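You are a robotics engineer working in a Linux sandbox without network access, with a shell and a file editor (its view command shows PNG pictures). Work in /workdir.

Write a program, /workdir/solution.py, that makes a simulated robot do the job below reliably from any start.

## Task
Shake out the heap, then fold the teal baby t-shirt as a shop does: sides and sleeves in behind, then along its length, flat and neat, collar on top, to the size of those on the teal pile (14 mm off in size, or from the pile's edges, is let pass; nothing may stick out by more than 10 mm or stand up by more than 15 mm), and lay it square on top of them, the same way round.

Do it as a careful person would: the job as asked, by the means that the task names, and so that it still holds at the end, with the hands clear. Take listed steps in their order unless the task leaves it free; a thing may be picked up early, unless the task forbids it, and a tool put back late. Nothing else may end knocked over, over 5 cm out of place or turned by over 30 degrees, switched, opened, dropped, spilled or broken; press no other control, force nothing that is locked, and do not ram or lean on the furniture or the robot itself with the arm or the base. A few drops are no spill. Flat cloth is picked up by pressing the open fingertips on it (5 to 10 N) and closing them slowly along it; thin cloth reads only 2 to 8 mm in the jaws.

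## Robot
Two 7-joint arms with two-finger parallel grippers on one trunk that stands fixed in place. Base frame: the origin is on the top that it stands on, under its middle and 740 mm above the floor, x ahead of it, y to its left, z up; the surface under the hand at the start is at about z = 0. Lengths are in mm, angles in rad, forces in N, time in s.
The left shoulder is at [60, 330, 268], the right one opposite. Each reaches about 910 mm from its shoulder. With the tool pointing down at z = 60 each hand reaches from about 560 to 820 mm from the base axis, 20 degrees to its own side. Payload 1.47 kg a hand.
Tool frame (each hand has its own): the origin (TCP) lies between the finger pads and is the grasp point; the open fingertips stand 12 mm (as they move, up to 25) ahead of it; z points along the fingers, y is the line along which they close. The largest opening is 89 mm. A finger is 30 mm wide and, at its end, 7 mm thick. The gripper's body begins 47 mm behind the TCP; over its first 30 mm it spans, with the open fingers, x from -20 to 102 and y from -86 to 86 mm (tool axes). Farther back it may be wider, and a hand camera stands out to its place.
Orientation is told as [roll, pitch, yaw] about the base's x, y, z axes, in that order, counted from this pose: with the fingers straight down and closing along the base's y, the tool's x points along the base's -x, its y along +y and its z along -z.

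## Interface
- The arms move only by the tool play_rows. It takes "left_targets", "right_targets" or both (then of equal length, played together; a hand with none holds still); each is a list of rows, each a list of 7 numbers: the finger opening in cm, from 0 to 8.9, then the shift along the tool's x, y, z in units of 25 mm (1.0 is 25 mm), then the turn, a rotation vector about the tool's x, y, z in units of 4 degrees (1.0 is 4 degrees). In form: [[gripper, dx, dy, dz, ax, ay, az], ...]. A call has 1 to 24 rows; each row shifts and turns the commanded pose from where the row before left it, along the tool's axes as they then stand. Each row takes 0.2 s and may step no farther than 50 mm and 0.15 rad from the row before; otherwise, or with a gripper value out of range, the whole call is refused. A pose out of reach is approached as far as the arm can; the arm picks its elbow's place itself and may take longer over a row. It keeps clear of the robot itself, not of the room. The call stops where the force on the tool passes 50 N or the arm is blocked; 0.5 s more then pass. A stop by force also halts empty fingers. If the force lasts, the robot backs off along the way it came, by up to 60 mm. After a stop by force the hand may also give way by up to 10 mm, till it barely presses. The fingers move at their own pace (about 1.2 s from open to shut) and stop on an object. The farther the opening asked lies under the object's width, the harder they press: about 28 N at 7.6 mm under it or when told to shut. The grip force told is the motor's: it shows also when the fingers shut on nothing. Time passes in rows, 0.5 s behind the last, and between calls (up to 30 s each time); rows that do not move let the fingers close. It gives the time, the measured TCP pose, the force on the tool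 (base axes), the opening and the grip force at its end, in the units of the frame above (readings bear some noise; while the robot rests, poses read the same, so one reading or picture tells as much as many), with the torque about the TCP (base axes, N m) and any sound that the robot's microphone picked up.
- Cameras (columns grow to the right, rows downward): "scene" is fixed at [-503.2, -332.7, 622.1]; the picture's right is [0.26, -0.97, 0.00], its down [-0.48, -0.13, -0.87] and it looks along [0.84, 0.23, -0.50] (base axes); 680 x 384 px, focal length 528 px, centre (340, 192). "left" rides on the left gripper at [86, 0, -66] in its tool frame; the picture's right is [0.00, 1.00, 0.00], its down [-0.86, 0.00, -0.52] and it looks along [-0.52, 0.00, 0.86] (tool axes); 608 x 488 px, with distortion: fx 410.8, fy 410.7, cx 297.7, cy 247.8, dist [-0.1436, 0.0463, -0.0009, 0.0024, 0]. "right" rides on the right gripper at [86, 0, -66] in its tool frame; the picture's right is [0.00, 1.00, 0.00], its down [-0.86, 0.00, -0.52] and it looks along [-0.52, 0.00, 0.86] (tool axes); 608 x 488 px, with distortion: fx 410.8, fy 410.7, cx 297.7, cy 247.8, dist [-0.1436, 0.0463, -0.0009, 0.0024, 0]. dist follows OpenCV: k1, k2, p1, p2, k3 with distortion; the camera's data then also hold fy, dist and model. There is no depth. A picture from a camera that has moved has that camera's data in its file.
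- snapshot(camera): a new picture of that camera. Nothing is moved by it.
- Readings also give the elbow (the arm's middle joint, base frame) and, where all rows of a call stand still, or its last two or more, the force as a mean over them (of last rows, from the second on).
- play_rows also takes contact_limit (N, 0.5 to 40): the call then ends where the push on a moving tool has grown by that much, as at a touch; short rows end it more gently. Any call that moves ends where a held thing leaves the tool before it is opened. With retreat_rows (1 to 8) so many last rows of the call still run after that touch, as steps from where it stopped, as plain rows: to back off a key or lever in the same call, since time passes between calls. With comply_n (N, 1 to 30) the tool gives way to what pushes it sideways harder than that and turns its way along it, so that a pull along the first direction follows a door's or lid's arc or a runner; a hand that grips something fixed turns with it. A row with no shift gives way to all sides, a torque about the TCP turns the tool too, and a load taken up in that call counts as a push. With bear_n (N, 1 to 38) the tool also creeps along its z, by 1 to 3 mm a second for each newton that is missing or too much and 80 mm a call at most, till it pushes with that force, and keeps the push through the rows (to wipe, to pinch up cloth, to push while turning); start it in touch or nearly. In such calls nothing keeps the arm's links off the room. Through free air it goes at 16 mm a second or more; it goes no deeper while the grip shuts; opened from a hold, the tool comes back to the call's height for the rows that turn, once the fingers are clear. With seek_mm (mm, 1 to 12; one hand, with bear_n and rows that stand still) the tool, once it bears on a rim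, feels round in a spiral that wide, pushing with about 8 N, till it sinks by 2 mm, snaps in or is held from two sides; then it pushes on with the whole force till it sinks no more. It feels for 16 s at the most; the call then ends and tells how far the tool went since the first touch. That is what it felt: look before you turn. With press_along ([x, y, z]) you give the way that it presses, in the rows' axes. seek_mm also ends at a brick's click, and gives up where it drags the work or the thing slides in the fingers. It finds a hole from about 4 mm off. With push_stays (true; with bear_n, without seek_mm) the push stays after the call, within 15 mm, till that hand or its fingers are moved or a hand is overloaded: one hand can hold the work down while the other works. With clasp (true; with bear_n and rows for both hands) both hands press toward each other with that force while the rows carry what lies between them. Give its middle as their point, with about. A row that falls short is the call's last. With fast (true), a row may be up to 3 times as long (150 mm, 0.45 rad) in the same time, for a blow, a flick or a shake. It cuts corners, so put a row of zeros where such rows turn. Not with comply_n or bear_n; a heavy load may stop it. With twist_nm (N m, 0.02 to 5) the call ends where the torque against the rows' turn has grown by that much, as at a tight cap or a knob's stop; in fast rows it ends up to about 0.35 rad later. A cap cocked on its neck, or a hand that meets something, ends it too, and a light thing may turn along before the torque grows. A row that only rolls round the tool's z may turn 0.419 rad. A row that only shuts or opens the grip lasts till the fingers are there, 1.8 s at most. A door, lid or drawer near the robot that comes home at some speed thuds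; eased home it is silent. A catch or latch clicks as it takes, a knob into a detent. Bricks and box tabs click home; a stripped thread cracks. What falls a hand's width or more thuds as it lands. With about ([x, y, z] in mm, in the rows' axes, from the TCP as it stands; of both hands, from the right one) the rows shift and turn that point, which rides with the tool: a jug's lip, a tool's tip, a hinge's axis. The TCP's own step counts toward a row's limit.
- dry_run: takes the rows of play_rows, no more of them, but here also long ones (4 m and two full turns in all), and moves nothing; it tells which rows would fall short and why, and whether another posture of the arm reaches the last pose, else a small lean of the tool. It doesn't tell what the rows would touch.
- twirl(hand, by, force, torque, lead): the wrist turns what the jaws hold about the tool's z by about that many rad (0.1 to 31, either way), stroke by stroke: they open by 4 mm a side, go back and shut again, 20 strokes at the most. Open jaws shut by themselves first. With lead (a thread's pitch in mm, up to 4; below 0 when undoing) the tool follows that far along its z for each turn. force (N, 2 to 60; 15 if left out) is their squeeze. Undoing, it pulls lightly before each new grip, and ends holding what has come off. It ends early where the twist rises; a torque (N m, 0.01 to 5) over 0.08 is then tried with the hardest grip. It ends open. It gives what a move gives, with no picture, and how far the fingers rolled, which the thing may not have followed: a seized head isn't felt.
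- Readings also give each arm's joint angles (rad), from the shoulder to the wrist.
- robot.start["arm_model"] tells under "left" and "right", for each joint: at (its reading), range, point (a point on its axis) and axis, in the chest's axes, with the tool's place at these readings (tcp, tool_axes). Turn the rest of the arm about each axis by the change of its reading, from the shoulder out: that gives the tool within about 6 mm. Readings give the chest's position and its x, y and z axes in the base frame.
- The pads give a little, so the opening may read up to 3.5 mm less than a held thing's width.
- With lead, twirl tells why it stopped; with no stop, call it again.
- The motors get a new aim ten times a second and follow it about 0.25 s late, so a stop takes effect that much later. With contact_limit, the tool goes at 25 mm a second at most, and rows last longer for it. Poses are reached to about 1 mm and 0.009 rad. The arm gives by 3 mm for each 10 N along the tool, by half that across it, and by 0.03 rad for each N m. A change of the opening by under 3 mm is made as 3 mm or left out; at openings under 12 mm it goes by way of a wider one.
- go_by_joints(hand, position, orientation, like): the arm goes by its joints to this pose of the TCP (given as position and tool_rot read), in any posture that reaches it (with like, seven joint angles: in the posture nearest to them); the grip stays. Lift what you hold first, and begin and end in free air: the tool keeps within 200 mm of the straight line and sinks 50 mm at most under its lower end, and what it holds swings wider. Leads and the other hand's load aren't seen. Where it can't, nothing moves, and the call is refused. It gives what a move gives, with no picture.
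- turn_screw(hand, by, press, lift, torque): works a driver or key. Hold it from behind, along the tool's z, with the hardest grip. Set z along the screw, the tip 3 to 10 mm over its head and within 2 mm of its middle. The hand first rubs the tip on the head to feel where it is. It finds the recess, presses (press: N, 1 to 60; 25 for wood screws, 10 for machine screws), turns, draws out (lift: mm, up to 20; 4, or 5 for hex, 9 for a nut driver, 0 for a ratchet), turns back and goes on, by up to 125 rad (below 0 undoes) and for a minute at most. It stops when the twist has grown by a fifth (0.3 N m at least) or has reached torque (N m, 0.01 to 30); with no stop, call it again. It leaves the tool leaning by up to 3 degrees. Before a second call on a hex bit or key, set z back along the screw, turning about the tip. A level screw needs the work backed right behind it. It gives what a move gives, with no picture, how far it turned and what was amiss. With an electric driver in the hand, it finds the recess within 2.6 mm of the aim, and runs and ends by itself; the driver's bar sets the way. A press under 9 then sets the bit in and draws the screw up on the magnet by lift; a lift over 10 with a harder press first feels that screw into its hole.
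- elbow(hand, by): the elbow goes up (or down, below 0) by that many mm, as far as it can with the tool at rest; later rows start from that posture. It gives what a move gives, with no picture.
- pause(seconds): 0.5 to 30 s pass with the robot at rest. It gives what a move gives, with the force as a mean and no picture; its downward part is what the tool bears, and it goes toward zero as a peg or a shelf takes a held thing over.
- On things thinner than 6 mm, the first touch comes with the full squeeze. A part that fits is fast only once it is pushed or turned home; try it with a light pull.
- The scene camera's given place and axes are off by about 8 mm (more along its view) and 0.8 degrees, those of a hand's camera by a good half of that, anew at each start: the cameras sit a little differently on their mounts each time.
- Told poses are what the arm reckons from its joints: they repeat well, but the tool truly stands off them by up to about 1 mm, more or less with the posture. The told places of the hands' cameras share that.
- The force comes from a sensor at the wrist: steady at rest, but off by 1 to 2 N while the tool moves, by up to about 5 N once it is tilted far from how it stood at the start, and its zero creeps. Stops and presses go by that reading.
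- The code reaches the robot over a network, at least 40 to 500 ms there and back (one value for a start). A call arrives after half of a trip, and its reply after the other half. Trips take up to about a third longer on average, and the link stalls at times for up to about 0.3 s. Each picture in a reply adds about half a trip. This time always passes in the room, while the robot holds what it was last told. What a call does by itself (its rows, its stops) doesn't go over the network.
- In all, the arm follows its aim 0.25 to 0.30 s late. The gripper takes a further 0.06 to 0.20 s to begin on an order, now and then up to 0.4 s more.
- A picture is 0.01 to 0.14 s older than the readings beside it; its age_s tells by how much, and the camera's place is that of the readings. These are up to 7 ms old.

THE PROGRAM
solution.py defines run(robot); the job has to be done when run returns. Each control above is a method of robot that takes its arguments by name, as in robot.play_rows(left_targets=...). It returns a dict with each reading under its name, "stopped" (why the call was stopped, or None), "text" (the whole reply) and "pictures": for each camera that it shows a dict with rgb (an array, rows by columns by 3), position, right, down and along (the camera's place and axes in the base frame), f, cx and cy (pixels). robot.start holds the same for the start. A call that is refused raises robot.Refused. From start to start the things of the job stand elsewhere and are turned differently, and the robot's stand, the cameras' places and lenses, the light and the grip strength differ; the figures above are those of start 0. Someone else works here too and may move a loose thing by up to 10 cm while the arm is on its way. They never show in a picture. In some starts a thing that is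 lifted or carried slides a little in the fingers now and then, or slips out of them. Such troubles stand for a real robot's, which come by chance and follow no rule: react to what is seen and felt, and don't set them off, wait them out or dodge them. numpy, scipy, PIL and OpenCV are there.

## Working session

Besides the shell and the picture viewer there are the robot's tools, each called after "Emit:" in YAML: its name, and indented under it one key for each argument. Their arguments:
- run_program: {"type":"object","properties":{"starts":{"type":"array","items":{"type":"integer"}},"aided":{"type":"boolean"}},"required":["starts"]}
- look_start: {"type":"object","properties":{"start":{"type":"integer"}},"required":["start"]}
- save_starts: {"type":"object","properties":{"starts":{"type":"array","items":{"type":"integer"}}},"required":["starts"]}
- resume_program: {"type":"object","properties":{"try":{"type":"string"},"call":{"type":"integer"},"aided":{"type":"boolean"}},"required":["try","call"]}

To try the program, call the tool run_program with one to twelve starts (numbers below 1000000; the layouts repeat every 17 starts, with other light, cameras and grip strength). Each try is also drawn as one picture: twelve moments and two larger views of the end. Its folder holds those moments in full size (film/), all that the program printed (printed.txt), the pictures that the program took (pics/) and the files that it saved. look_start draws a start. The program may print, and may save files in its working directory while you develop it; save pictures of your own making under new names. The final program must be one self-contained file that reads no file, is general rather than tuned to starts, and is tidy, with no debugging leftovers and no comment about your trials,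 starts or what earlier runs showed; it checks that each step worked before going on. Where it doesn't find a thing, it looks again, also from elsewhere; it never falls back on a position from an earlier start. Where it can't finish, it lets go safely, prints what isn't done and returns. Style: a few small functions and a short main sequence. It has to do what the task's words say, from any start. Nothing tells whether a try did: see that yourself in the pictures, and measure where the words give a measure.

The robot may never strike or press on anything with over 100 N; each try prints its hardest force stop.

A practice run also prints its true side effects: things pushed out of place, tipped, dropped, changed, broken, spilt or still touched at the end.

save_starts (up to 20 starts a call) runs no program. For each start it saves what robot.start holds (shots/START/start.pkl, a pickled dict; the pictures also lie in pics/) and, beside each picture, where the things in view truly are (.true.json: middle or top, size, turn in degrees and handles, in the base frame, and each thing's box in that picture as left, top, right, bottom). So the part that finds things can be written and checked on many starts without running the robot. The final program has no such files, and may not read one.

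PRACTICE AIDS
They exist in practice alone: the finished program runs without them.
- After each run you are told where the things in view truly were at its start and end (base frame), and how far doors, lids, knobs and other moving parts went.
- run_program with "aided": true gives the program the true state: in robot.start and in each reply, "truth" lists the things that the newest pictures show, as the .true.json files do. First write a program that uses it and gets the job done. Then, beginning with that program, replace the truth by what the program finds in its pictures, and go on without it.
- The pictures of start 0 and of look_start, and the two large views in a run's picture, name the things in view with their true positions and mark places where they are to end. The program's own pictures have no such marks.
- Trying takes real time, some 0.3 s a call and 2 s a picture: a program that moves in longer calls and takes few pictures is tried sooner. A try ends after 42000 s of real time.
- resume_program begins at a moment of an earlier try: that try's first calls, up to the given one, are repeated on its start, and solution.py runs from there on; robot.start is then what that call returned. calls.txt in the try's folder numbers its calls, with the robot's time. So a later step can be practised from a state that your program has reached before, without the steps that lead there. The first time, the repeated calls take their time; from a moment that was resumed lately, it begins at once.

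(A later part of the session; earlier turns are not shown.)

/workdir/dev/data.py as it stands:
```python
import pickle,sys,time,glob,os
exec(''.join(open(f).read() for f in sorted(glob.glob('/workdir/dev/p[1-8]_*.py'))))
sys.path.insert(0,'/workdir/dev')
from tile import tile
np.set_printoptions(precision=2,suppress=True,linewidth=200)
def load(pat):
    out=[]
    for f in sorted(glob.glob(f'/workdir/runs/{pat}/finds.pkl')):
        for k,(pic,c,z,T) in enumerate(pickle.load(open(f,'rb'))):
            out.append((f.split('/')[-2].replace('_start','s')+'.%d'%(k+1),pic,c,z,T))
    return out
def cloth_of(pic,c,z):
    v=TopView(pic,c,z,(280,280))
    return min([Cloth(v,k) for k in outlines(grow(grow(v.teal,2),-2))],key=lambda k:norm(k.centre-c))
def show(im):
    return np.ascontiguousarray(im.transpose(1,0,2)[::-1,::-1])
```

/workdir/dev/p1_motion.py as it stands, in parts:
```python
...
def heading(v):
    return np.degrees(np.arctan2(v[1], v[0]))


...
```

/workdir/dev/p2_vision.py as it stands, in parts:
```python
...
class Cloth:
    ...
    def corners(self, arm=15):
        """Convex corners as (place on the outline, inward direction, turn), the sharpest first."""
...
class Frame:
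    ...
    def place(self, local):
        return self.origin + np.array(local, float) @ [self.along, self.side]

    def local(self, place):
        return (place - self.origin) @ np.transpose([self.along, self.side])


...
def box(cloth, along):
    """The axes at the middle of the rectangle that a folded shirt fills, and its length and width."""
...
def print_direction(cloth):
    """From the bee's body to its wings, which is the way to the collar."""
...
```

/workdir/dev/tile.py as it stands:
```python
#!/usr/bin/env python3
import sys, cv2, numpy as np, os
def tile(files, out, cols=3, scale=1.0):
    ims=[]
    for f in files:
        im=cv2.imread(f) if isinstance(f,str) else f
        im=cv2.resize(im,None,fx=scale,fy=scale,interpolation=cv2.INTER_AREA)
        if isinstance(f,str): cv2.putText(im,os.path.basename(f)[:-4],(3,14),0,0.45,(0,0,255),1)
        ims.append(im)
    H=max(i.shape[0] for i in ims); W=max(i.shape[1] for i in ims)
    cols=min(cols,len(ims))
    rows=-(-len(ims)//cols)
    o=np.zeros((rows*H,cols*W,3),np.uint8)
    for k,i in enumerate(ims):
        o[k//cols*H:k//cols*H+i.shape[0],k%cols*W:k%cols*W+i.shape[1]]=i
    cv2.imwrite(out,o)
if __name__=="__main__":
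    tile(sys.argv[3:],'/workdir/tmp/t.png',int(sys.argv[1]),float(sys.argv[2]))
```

View /workdir/tmp/t.png

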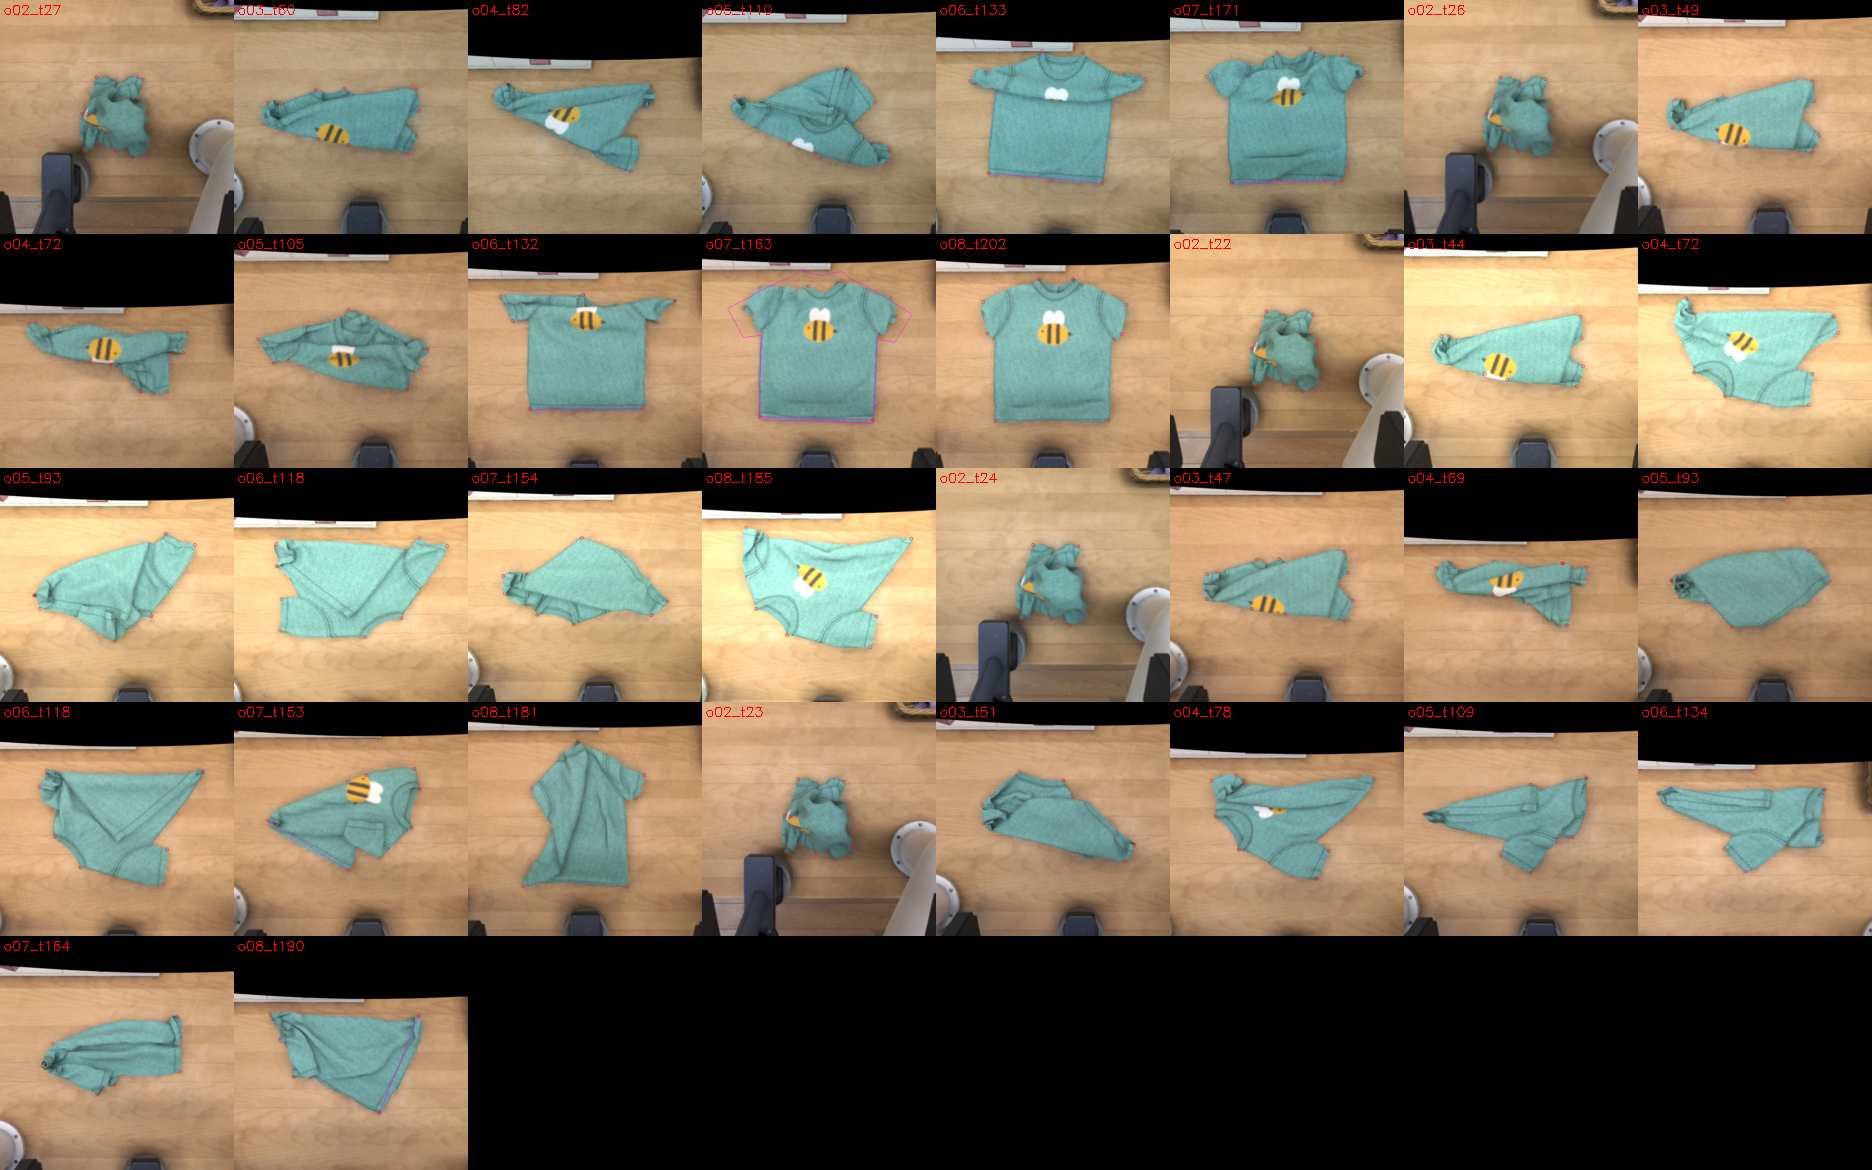

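```bash
cd /workdir; cat > dev/t_heap.py <<'E'
exec(open('/workdir/dev/data.py').read())
ims=[]
for name,pic,c,z,T in load('019_*'):
    if name.endswith('.2'):
        k=cloth_of(pic,c,10); v=k.view
        im=v.rgb[...,::-1].copy()
        s=4
        cc=np.round(k.centre-v.origin).astype(int)
        im=cv2.resize(im[cc[1]-115:cc[1]+115,cc[0]-115:cc[0]+115],None,fx=s,fy=s,interpolation=cv2.INTER_CUBIC)
        o=v.origin+cc-115
        for i,inw,t in k.corners(): cv2.circle(im,tuple(((k.outline[i]-o)*s).astype(int).tolist()),5,(0,0,255),2)
        cv2.circle(im,tuple(((np.array(T['neck'][:2])-o)*s).astype(int).tolist()),9,(255,0,255),2)
        for p in T['own_corners']: cv2.circle(im,tuple(((np.array(p[:2])-o)*s).astype(int).tolist()),9,(255,0,0),2)
        print(name,[(k.outline[i].round().tolist(),int(t)) for i,_,t in k.corners()],T['neck'],T['own_corners'])
        ims.append(show(im))
tile(ims[1:3],'/workdir/tmp/t.png',2,1)
print(T)
E
python3 dev/t_heap.py
```

```text
019s0.2 [([136.0, -33.0], 150), ([53.0, -39.0], 121), ([210.0, -164.0], 92), ([136.0, -43.0], 87), ([40.0, -144.0], 79), ([216.0, -65.0], 77), ([72.0, -182.0], 60), ([55.0, -102.0], 46), ([148.0, -171.0], 39)] [217.0, -61.0, 8.0] [[86.0, -141.0, 2.0], [119.0, -129.0, 2.0], [216.0, -157.0, 5.0], [98.0, -33.0, 6.0]]
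019s1.2 [([139.0, -36.0], 146), ([52.0, -39.0], 122), ([210.0, -163.0], 90), ([135.0, -43.0], 86), ([40.0, -147.0], 78), ([214.0, -62.0], 77), ([70.0, -181.0], 60), ([55.0, -101.0], 44), ([146.0, -171.0], 38)] [217.0, -61.0, 8.0] [[86.0, -141.0, 2.0], [119.0, -129.0, 2.0], [216.0, -157.0, 5.0], [98.0, -33.0, 6.0]]
019s3.2 [([135.0, -31.0], 144), ([53.0, -39.0], 122), ([212.0, -160.0], 92), ([137.0, -42.0], 85), ([40.0, -143.0], 82), ([215.0, -62.0], 78), ([69.0, -179.0], 59), ([56.0, -101.0], 46), ([139.0, -172.0], 39)] [217.0, -61.0, 8.0] [[86.0, -142.0, 2.0], [119.0, -129.0, 2.0], [216.0, -157.0, 5.0], [98.0, -33.0, 6.0]]
019s4.2 [([49.0, -39.0], 120), ([209.0, -162.0], 88), ([214.0, -60.0], 77), ([37.0, -144.0], 76), ([68.0, -181.0], 58), ([52.0, -100.0], 43), ([133.0, -174.0], 36)] [217.0, -61.0, 8.0] [[86.0, -141.0, 2.0], [119.0, -129.0, 2.0], [216.0, -157.0, 5.0], [98.0, -33.0, 6.0]]
019s6.2 [([52.0, -38.0], 123), ([209.0, -164.0], 91), ([39.0, -143.0], 78), ([215.0, -61.0], 78), ([72.0, -181.0], 58), ([54.0, -102.0], 43), ([138.0, -173.0], 37)] [217.0, -61.0, 8.0] [[86.0, -142.0, 2.0], [119.0, -129.0, 2.0], [216.0, -157.0, 5.0], [98.0, -33.0, 6.0]]
019s7.2 [([134.0, -33.0], 148), ([51.0, -39.0], 122), ([208.0, -161.0], 92), ([132.0, -43.0], 86), ([213.0, -63.0], 80), ([38.0, -143.0], 79), ([68.0, -180.0], 60), ([52.0, -103.0], 45), ([137.0, -171.0], 37)] [217.0, -61.0, 8.0] [[86.0, -141.0, 2.0], [119.0, -129.0, 2.0], [216.0, -157.0, 5.0], [98.0, -33.0, 6.0]]
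{'name': 'teal baby t-shirt', 'centre': [334.0, 23.0, 10.0], 'corners': [[275.0, 129.0, 9.0], [192.0, -66.0, 2.0], [411.0, -149.0, 9.0], [405.0, 167.0, 22.0]], 'top_z': 40.0, 'own_corners': [[402.0, -152.0, 10.0], [197.0, -68.0, 10.0], [288.0, 74.0, 30.0], [245.0, 31.0, 1.0]], 'lies_open': 0.5, 'neck': [399.0, 157.0, 6.0]}
```

View /workdir/tmp/t.png

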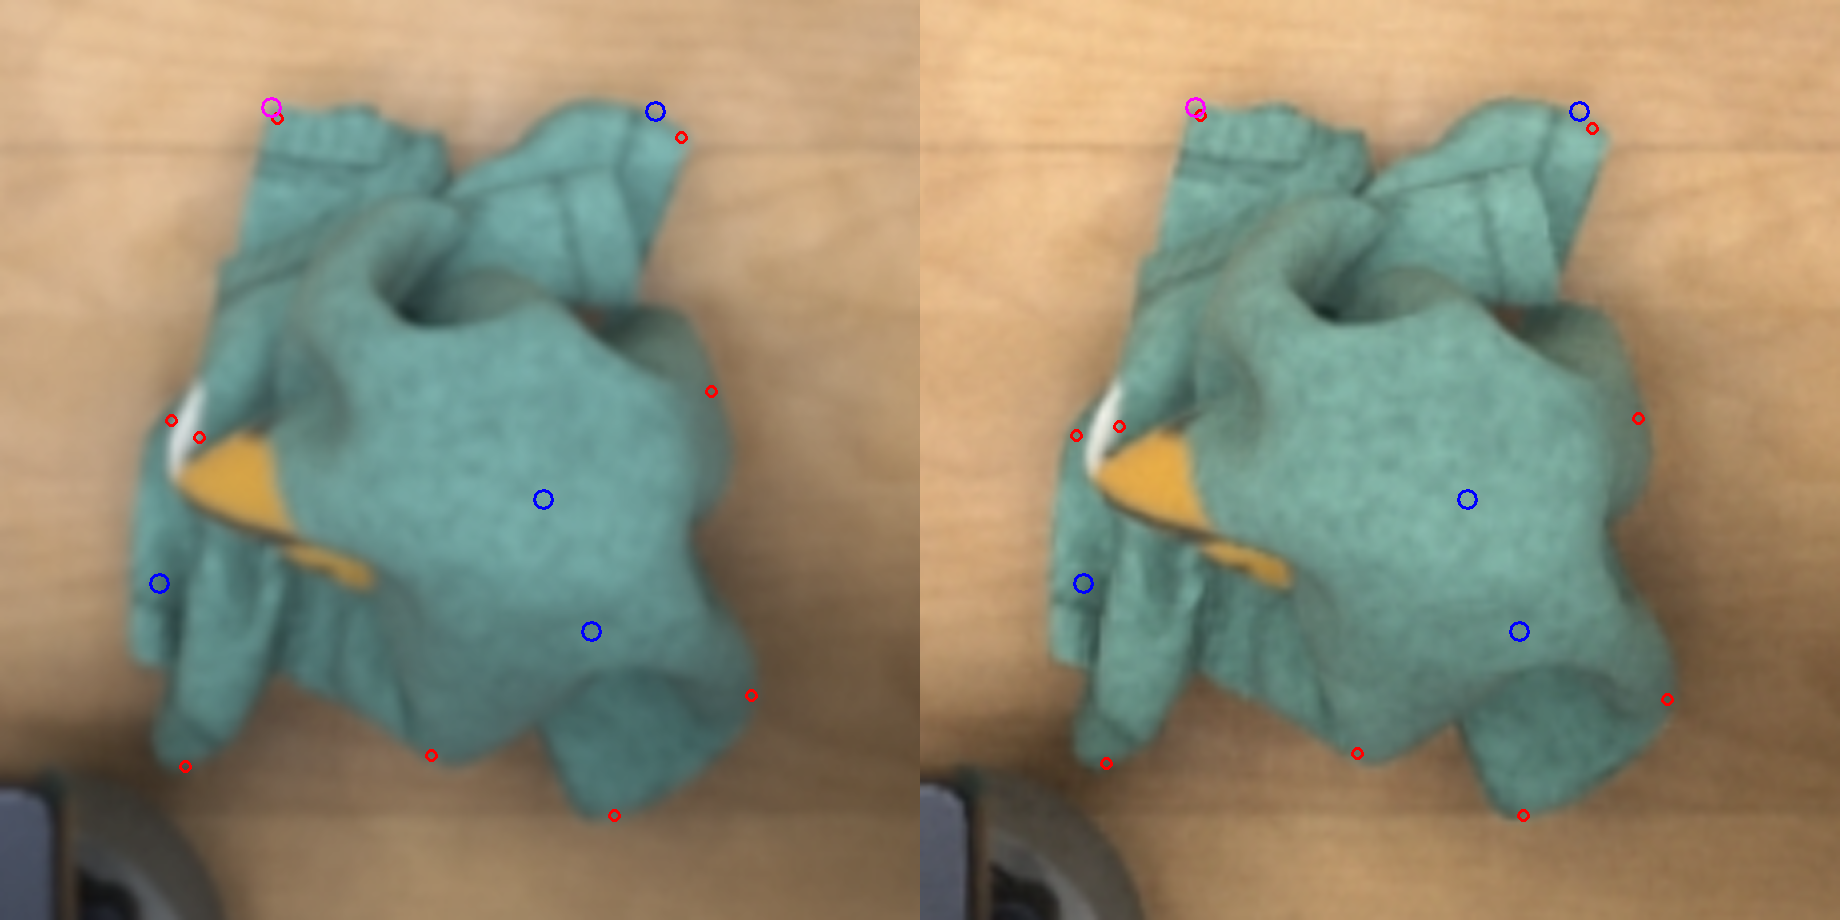

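```bash
cd /workdir; ls shots | tr '\n' ' '; ls shots/1 shots/1/pics; python3 - <<'E'
import json,glob
for s in (0,1,3,4,6,7):
    seen={}
    for f in glob.glob(f'shots/{s}/pics/*.true.json'):
        t=json.load(open(f))
        for x in (t['things'] if isinstance(t,dict) else t):
            if 'pile' in x['name'] or 'fold' in x['name']: seen[x['name']]=x
        if s==0 and isinstance(t,dict): print({k:v for k,v in t.items() if k!='things'})
    print(s,seen)
E
cat > dev/t_pile.py <<'E'
exec(open('/workdir/dev/data.py').read())
ims=[]
for name,pic,c,z,T in load('019_*'):
    if name.endswith('.1'):
        k=cloth_of(pic,c,z); v=k.view
        im=v.rgb[...,::-1].copy()
        s=2.4
        cc=np.round(k.centre-v.origin).astype(int)
        im=cv2.resize(im[cc[1]-135:cc[1]+135,cc[0]-135:cc[0]+135],None,fx=s,fy=s,interpolation=cv2.INTER_CUBIC)
        d=print_direction(k); f,size=box(k,d)
        o=v.origin+cc-135
        cv2.polylines(im,[((f.place(np.array([[1,1],[1,-1],[-1,-1],[-1,1]])*size/2)-o)*s).astype(np.int32)],True,(255,0,255),1)
        print(name,heading(d),f.origin,heading(f.along),size,pic['position'])
        ims.append(show(im))
tile(ims,'/workdir/tmp/t.png',3,1)
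E
python3 dev/t_pile.py
```

```text
0 1 10 11 12 13 14 15 16 2 3 4 5 6 7 8 9 shots/1:
pics
start.pkl

shots/1/pics:
000_left.json
000_left.png
000_left.true.json
000_right.json
000_right.png
000_right.true.json
000_scene.json
000_scene.png
000_scene.true.json
{'time_s': 0.0}
{'time_s': 0.0}
{'time_s': 0.0}
0 {'folded baby t-shirt': {'name': 'folded baby t-shirt', 'centre': [253.0, -578.0, 10.0], 'size': [163.0, 178.0, 20.0], 'yaw': -101.0, 'tilt': 0, 'foot_top_z': [-2.0, 22.0]}}
1 {'folded baby t-shirt': {'name': 'folded baby t-shirt', 'centre': [189.0, -517.0, 10.0], 'size': [163.0, 178.0, 20.0], 'yaw': -66.0, 'tilt': 0, 'foot_top_z': [-2.0, 22.0]}}
3 {'folded baby t-shirt': {'name': 'folded baby t-shirt', 'centre': [186.0, -537.0, 10.0], 'size': [163.0, 178.0, 20.0], 'yaw': -109.0, 'tilt': 0, 'foot_top_z': [-2.0, 22.0]}}
4 {'folded baby t-shirt': {'name': 'folded baby t-shirt', 'centre': [226.0, -598.0, 10.0], 'size': [163.0, 178.0, 20.0], 'yaw': -113.0, 'tilt': 0, 'foot_top_z': [-2.0, 22.0]}}
6 {'folded baby t-shirt': {'name': 'folded baby t-shirt', 'centre': [210.0, -483.0, 10.0], 'size': [163.0, 178.0, 20.0], 'yaw': -99.0, 'tilt': 0, 'foot_top_z': [-2.0, 22.0]}}
7 {'folded baby t-shirt': {'name': 'folded baby t-shirt', 'centre': [175.0, -500.0, 10.0], 'size': [163.0, 178.0, 20.0], 'yaw': -112.0, 'tilt': 0, 'foot_top_z': [-2.0, 22.0]}}
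019s0.1 -7.549811122708262 [ 245.59 -573.92] -8.983797860164291 [169.11 155.1 ] [ 247.24 -576.12  329.24]
019s1.1 27.842129964563497 [ 182.89 -528.66] 26.585995748542867 [169.71 155.33] [ 188.12 -537.36  329.8 ]
019s3.1 -15.183675621810067 [ 177.55 -529.75] -16.878180841797242 [169.22 154.99] [ 186.26 -534.27  334.28]
019s4.1 -18.758814101442987 [ 215.14 -593.01] -21.24222777324802 [169.87 157.11] [ 209.06 -596.04  328.71]
019s6.1 -5.135969956942645 [ 201.85 -480.13] -6.461086619694056 [169.73 156.14] [ 202.54 -483.91  336.77]
019s7.1 -18.32657857608136 [ 166.36 -493.12] -19.46617547583202 [168.5  154.38] [ 187.7  -491.5   324.04]
```

View /workdir/tmp/t.png

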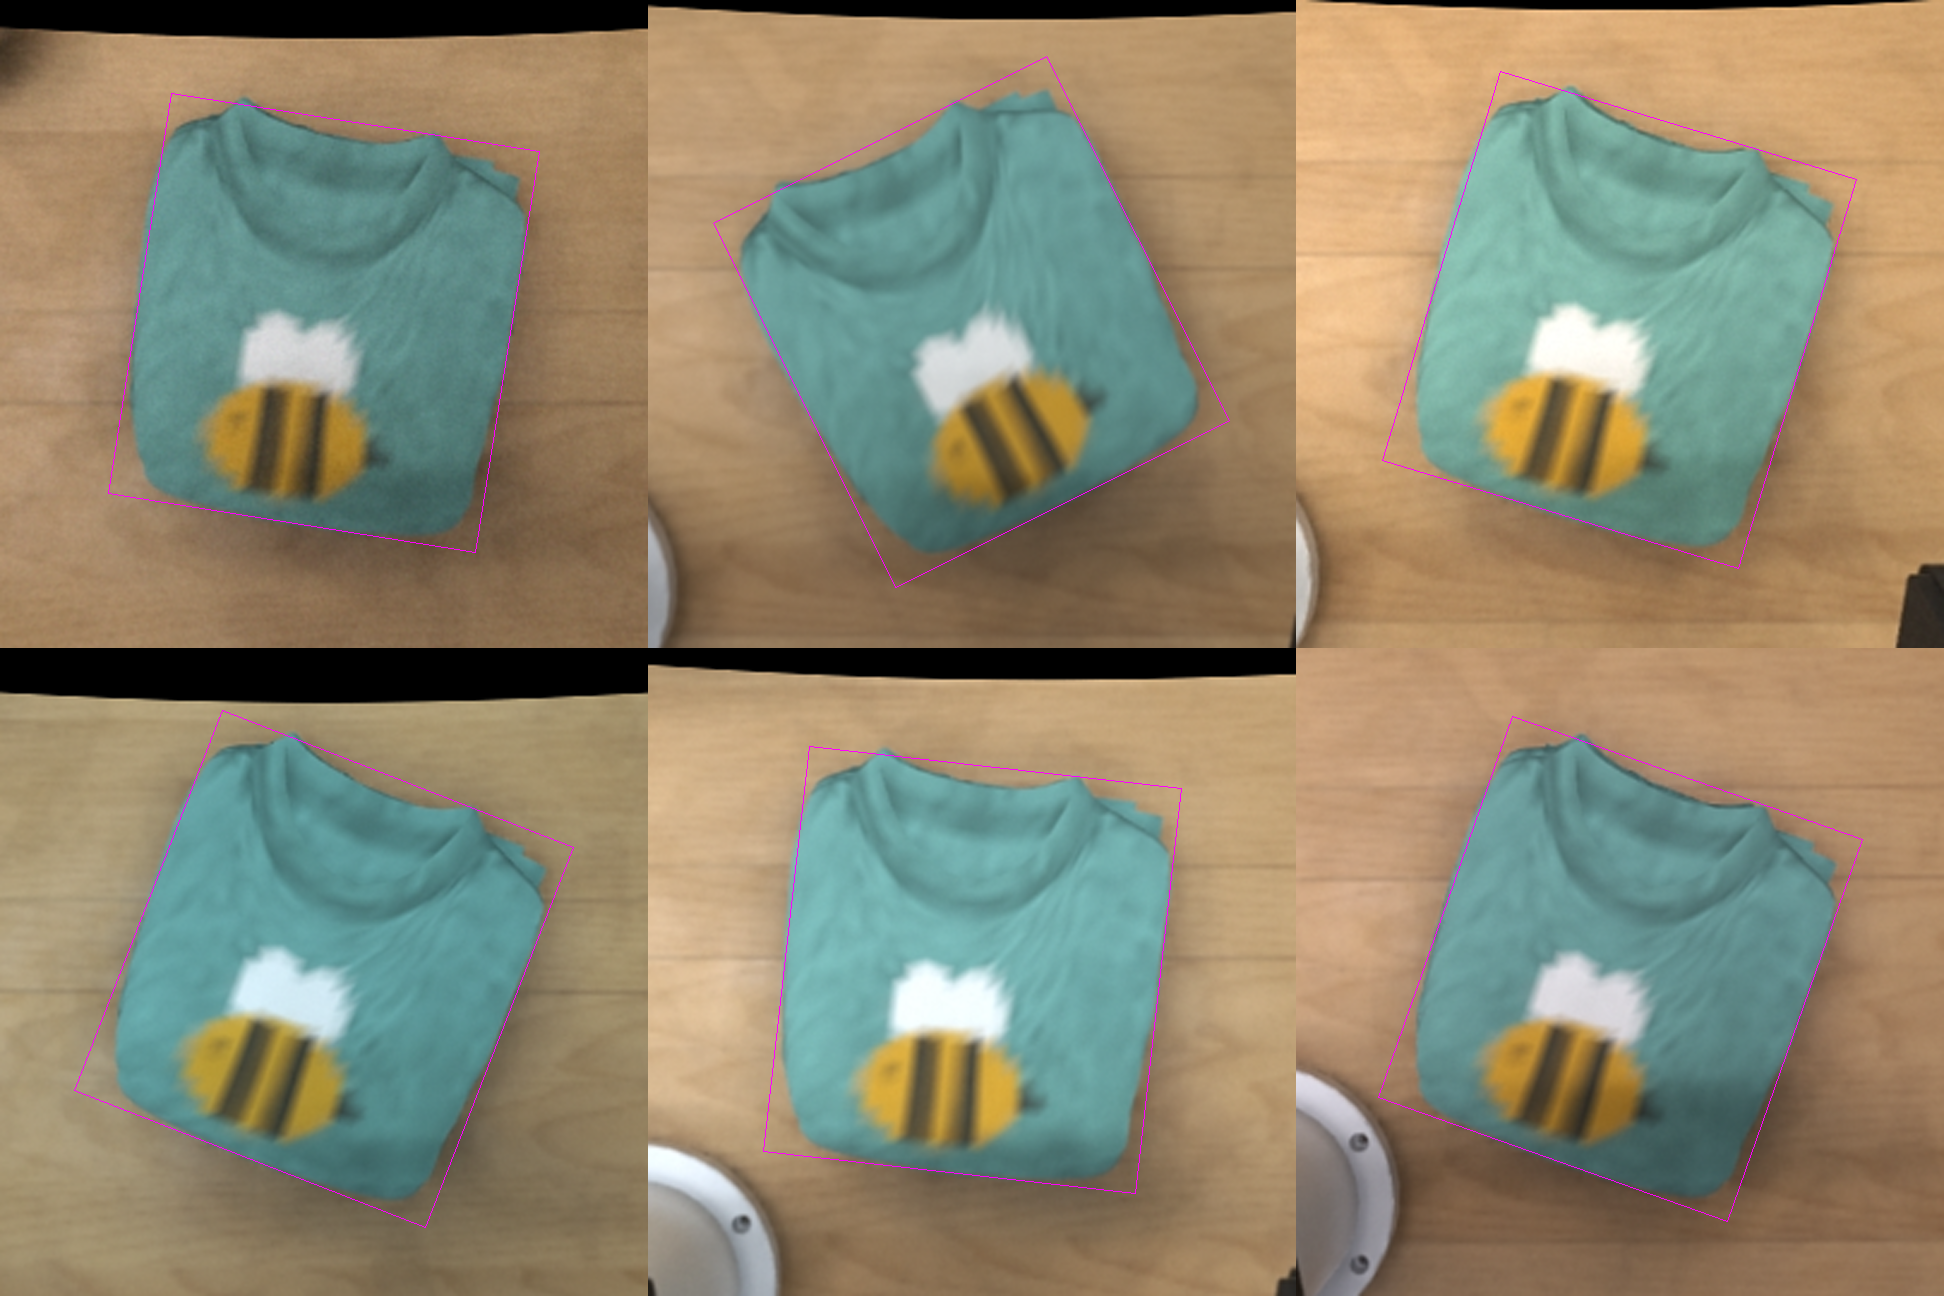

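```bash
cd /workdir; cat > dev/t_pile.py <<'E'
exec(open('/workdir/dev/data.py').read())
import json
for name,pic,c,z,T in load('019_*'):
    if name.endswith('.1'):
        s=name[4:-2]
        seen={}
        for f in glob.glob(f'/workdir/shots/{s}/pics/*.true.json'):
            t=json.load(open(f))
            for x in t['things']:
                if 'fold' in x['name']: seen[x['centre'][2]]=x
        for z in (26,32):
          k=cloth_of(pic,c,z)
          d=print_direction(k); f,size=box(k,d)
          print(name,z,size, 'ext',f.local(k.outline).min(0),f.local(k.outline).max(0),[(zz,f.local(np.array(x['centre'][:2])).round(1).tolist(),round(x['yaw']+90-heading(f.along),1)) for zz,x in sorted(seen.items())])
print(seen)
print([x['name'] for x in t['things']])
E
python3 dev/t_pile.py; cat runs/019_start1/printed.txt | head -30; cat dev/e12.py
```

```text
019s0.1 26 [172.75 158.36] ext [-86.86 -79.53] [88.05 80.59] [(10.0, [7.9, -2.9], np.float64(-2.2)), (30.0, [-0.7, 0.8], np.float64(-0.2))]
019s0.1 32 [169.11 155.1 ] ext [-85.05 -77.83] [86.16 78.96] [(10.0, [8.0, -2.9], np.float64(-2.0)), (30.0, [-0.7, 0.8], np.float64(-0.0))]
019s1.1 26 [173.02 158.49] ext [-87.12 -79.71] [87.7  80.32] [(10.0, [10.8, 7.5], np.float64(-2.6)), (30.0, [1.4, -0.1], np.float64(0.4))]
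019s1.1 32 [169.71 155.33] ext [-85.41 -78.18] [85.98 78.74] [(10.0, [10.7, 7.7], np.float64(-2.6)), (30.0, [1.3, 0.1], np.float64(0.4))]
019s3.1 26 [172.84 158.17] ext [-86.8  -79.36] [87.52 80.3 ] [(10.0, [10.3, -4.5], np.float64(-2.0)), (30.0, [0.6, -0.2], np.float64(-0.0))]
019s3.1 32 [169.22 154.99] ext [-85.13 -77.76] [85.76 78.59] [(10.0, [10.2, -4.5], np.float64(-2.1)), (30.0, [0.5, -0.1], np.float64(-0.1))]
019s4.1 26 [173.69 160.14] ext [-87.23 -80.41] [88.49 81.09] [(10.0, [11.8, -0.8], np.float64(-2.0)), (30.0, [2.9, 0.0], np.float64(0.0))]
019s4.1 32 [169.87 157.11] ext [-85.5  -78.62] [86.55 79.68] [(10.0, [11.9, -0.7], np.float64(-1.8)), (30.0, [3.0, 0.1], np.float64(0.2))]
019s6.1 26 [173.16 158.9 ] ext [-87.09 -79.76] [88.32 80.75] [(10.0, [8.4, -1.9], np.float64(-2.3)), (30.0, [0.1, 0.2], np.float64(0.7))]
019s6.1 32 [169.73 156.14] ext [-85.52 -78.5 ] [86.62 78.92] [(10.0, [8.4, -1.9], np.float64(-2.5)), (30.0, [0.1, 0.1], np.float64(0.5))]
019s7.1 26 [171.74 157.64] ext [-86.46 -78.89] [87.24 79.64] [(10.0, [10.8, -3.2], np.float64(-2.6)), (30.0, [1.6, -1.2], np.float64(0.4))]
019s7.1 32 [168.5  154.38] ext [-84.58 -77.44] [85.24 77.81] [(10.0, [10.4, -3.6], np.float64(-2.5)), (30.0, [1.2, -1.6], np.float64(0.5))]
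{30.0: {'name': 'folded baby t-shirt', 'centre': [167.0, -495.0, 30.0], 'size': [163.0, 178.0, 20.0], 'yaw': -109.0, 'tilt': 0, 'foot_top_z': [20.0, 40.0]}, 10.0: {'name': 'folded baby t-shirt', 'centre': [175.0, -500.0, 10.0], 'size': [163.0, 178.0, 20.0], 'yaw': -112.0, 'tilt': 0, 'foot_top_z': [-2.0, 22.0]}}
['teal baby t-shirt', 'filler leaflet', 'purple washcloth', 'small wicker basket', 'box leaflet', 'folded baby t-shirt', 'folded baby t-shirt']
SETBACK the shirt would not spread out flat
t 226.6 real 1832
def run(robot):
    a = Arms(robot)
    pics = []
    def shots():
        for h in HANDS:
            r = robot.snapshot(camera=h)
            pics.append((h, r["pictures"][h], a.at[h].copy(), r.get("truth")))
    for L, R in [(view_pose([200, 170], 520, 180), view_pose([200, -480], 520, 180)),
                 (view_pose([270, 130], 420, 90, 20), view_pose([300, -420], 420, 90, 20)),
                 (view_pose([340, 140], 330, 200, 10), view_pose([340, -400], 330, 160, 10)),
                 (view_pose([280, 220], 440, 260, 25), view_pose([280, -260], 440, 260, 25)),
                 (view_pose([200, -20], 500, 180), view_pose([200, -560], 400, 180)),
                 ]:
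        try:
            a.move(dict(left=L, right=R), step=100)
        except Setback as e:
            print(e)
        shots()
    pickle.dump(pics, open("pics.pkl", "wb"))
    if abs(robot.start["right_position"][0] - 374.7) < 0.3:
        tests = [pose([425, 112], 380, 225, 0), pose([110, 112], 32, 225, 0), pose([110, 112], 32, 270, 0), pose([125, 115], 32, 180, 30), pose([125, 50], 32, 180, 30),
                 pose([125, 50], 150, 180, 30), pose([400, 64], 40, 270, 30), pose([250, 64], 150, 270, 0), pose([112, 64], 32, 270, 0), pose([100, 64], 32, 270, 32), pose([100, 64], 150, 270, 32),
                 pose([150, 200], 380, 180, 0), pose([150, 200], 40, 180, 0), pose([130, 220], 40, 180, 0), pose([220, 170], 40, 0, 0), pose([220, 0], 140, 0, 0), pose([220, 0], 140, -40, 0)]
        for p in tests:
            try:
                a.move(dict(left=p))
            except Setback as e:
                print(p, e)
            log("     ", a.reading["left_joint angles"], a.reading["left_elbow"], a.reading.get("left joints allow a turn about the tool's z of"))
```

```bash
cd /workdir; ls runs/016_start3 runs/013_start3 runs/010_start3; python3 dev/tile.py 4 0.8 runs/010_start3/o*.png runs/013_start3/o*.png runs/016_start3/o*.png
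```

```text
runs/010_start3:
calls.txt
film
film.png
o01_pinch.png
o02_pinch.png
o03_flip.png
o04_flip.png
o05_side.png
o06_pinch.png
o07_pinch.png
o08_flip.png
o09_flip.png
o10_side.png
pics
printed.txt
solution.py

runs/013_start3:
calls.txt
film
film.png
o01_pinch.png
o02_pinch.png
o03_flip.png
o04_flip.png
o05_half.png
o06_side.png
pics
printed.txt
solution.py

runs/016_start3:
calls.txt
film
film.png
o01_pinch.png
o02_lift.png
o03_hang.png
o04_down.png
o05_free.png
o06_laid.png
pics
printed.txt
solution.py
```

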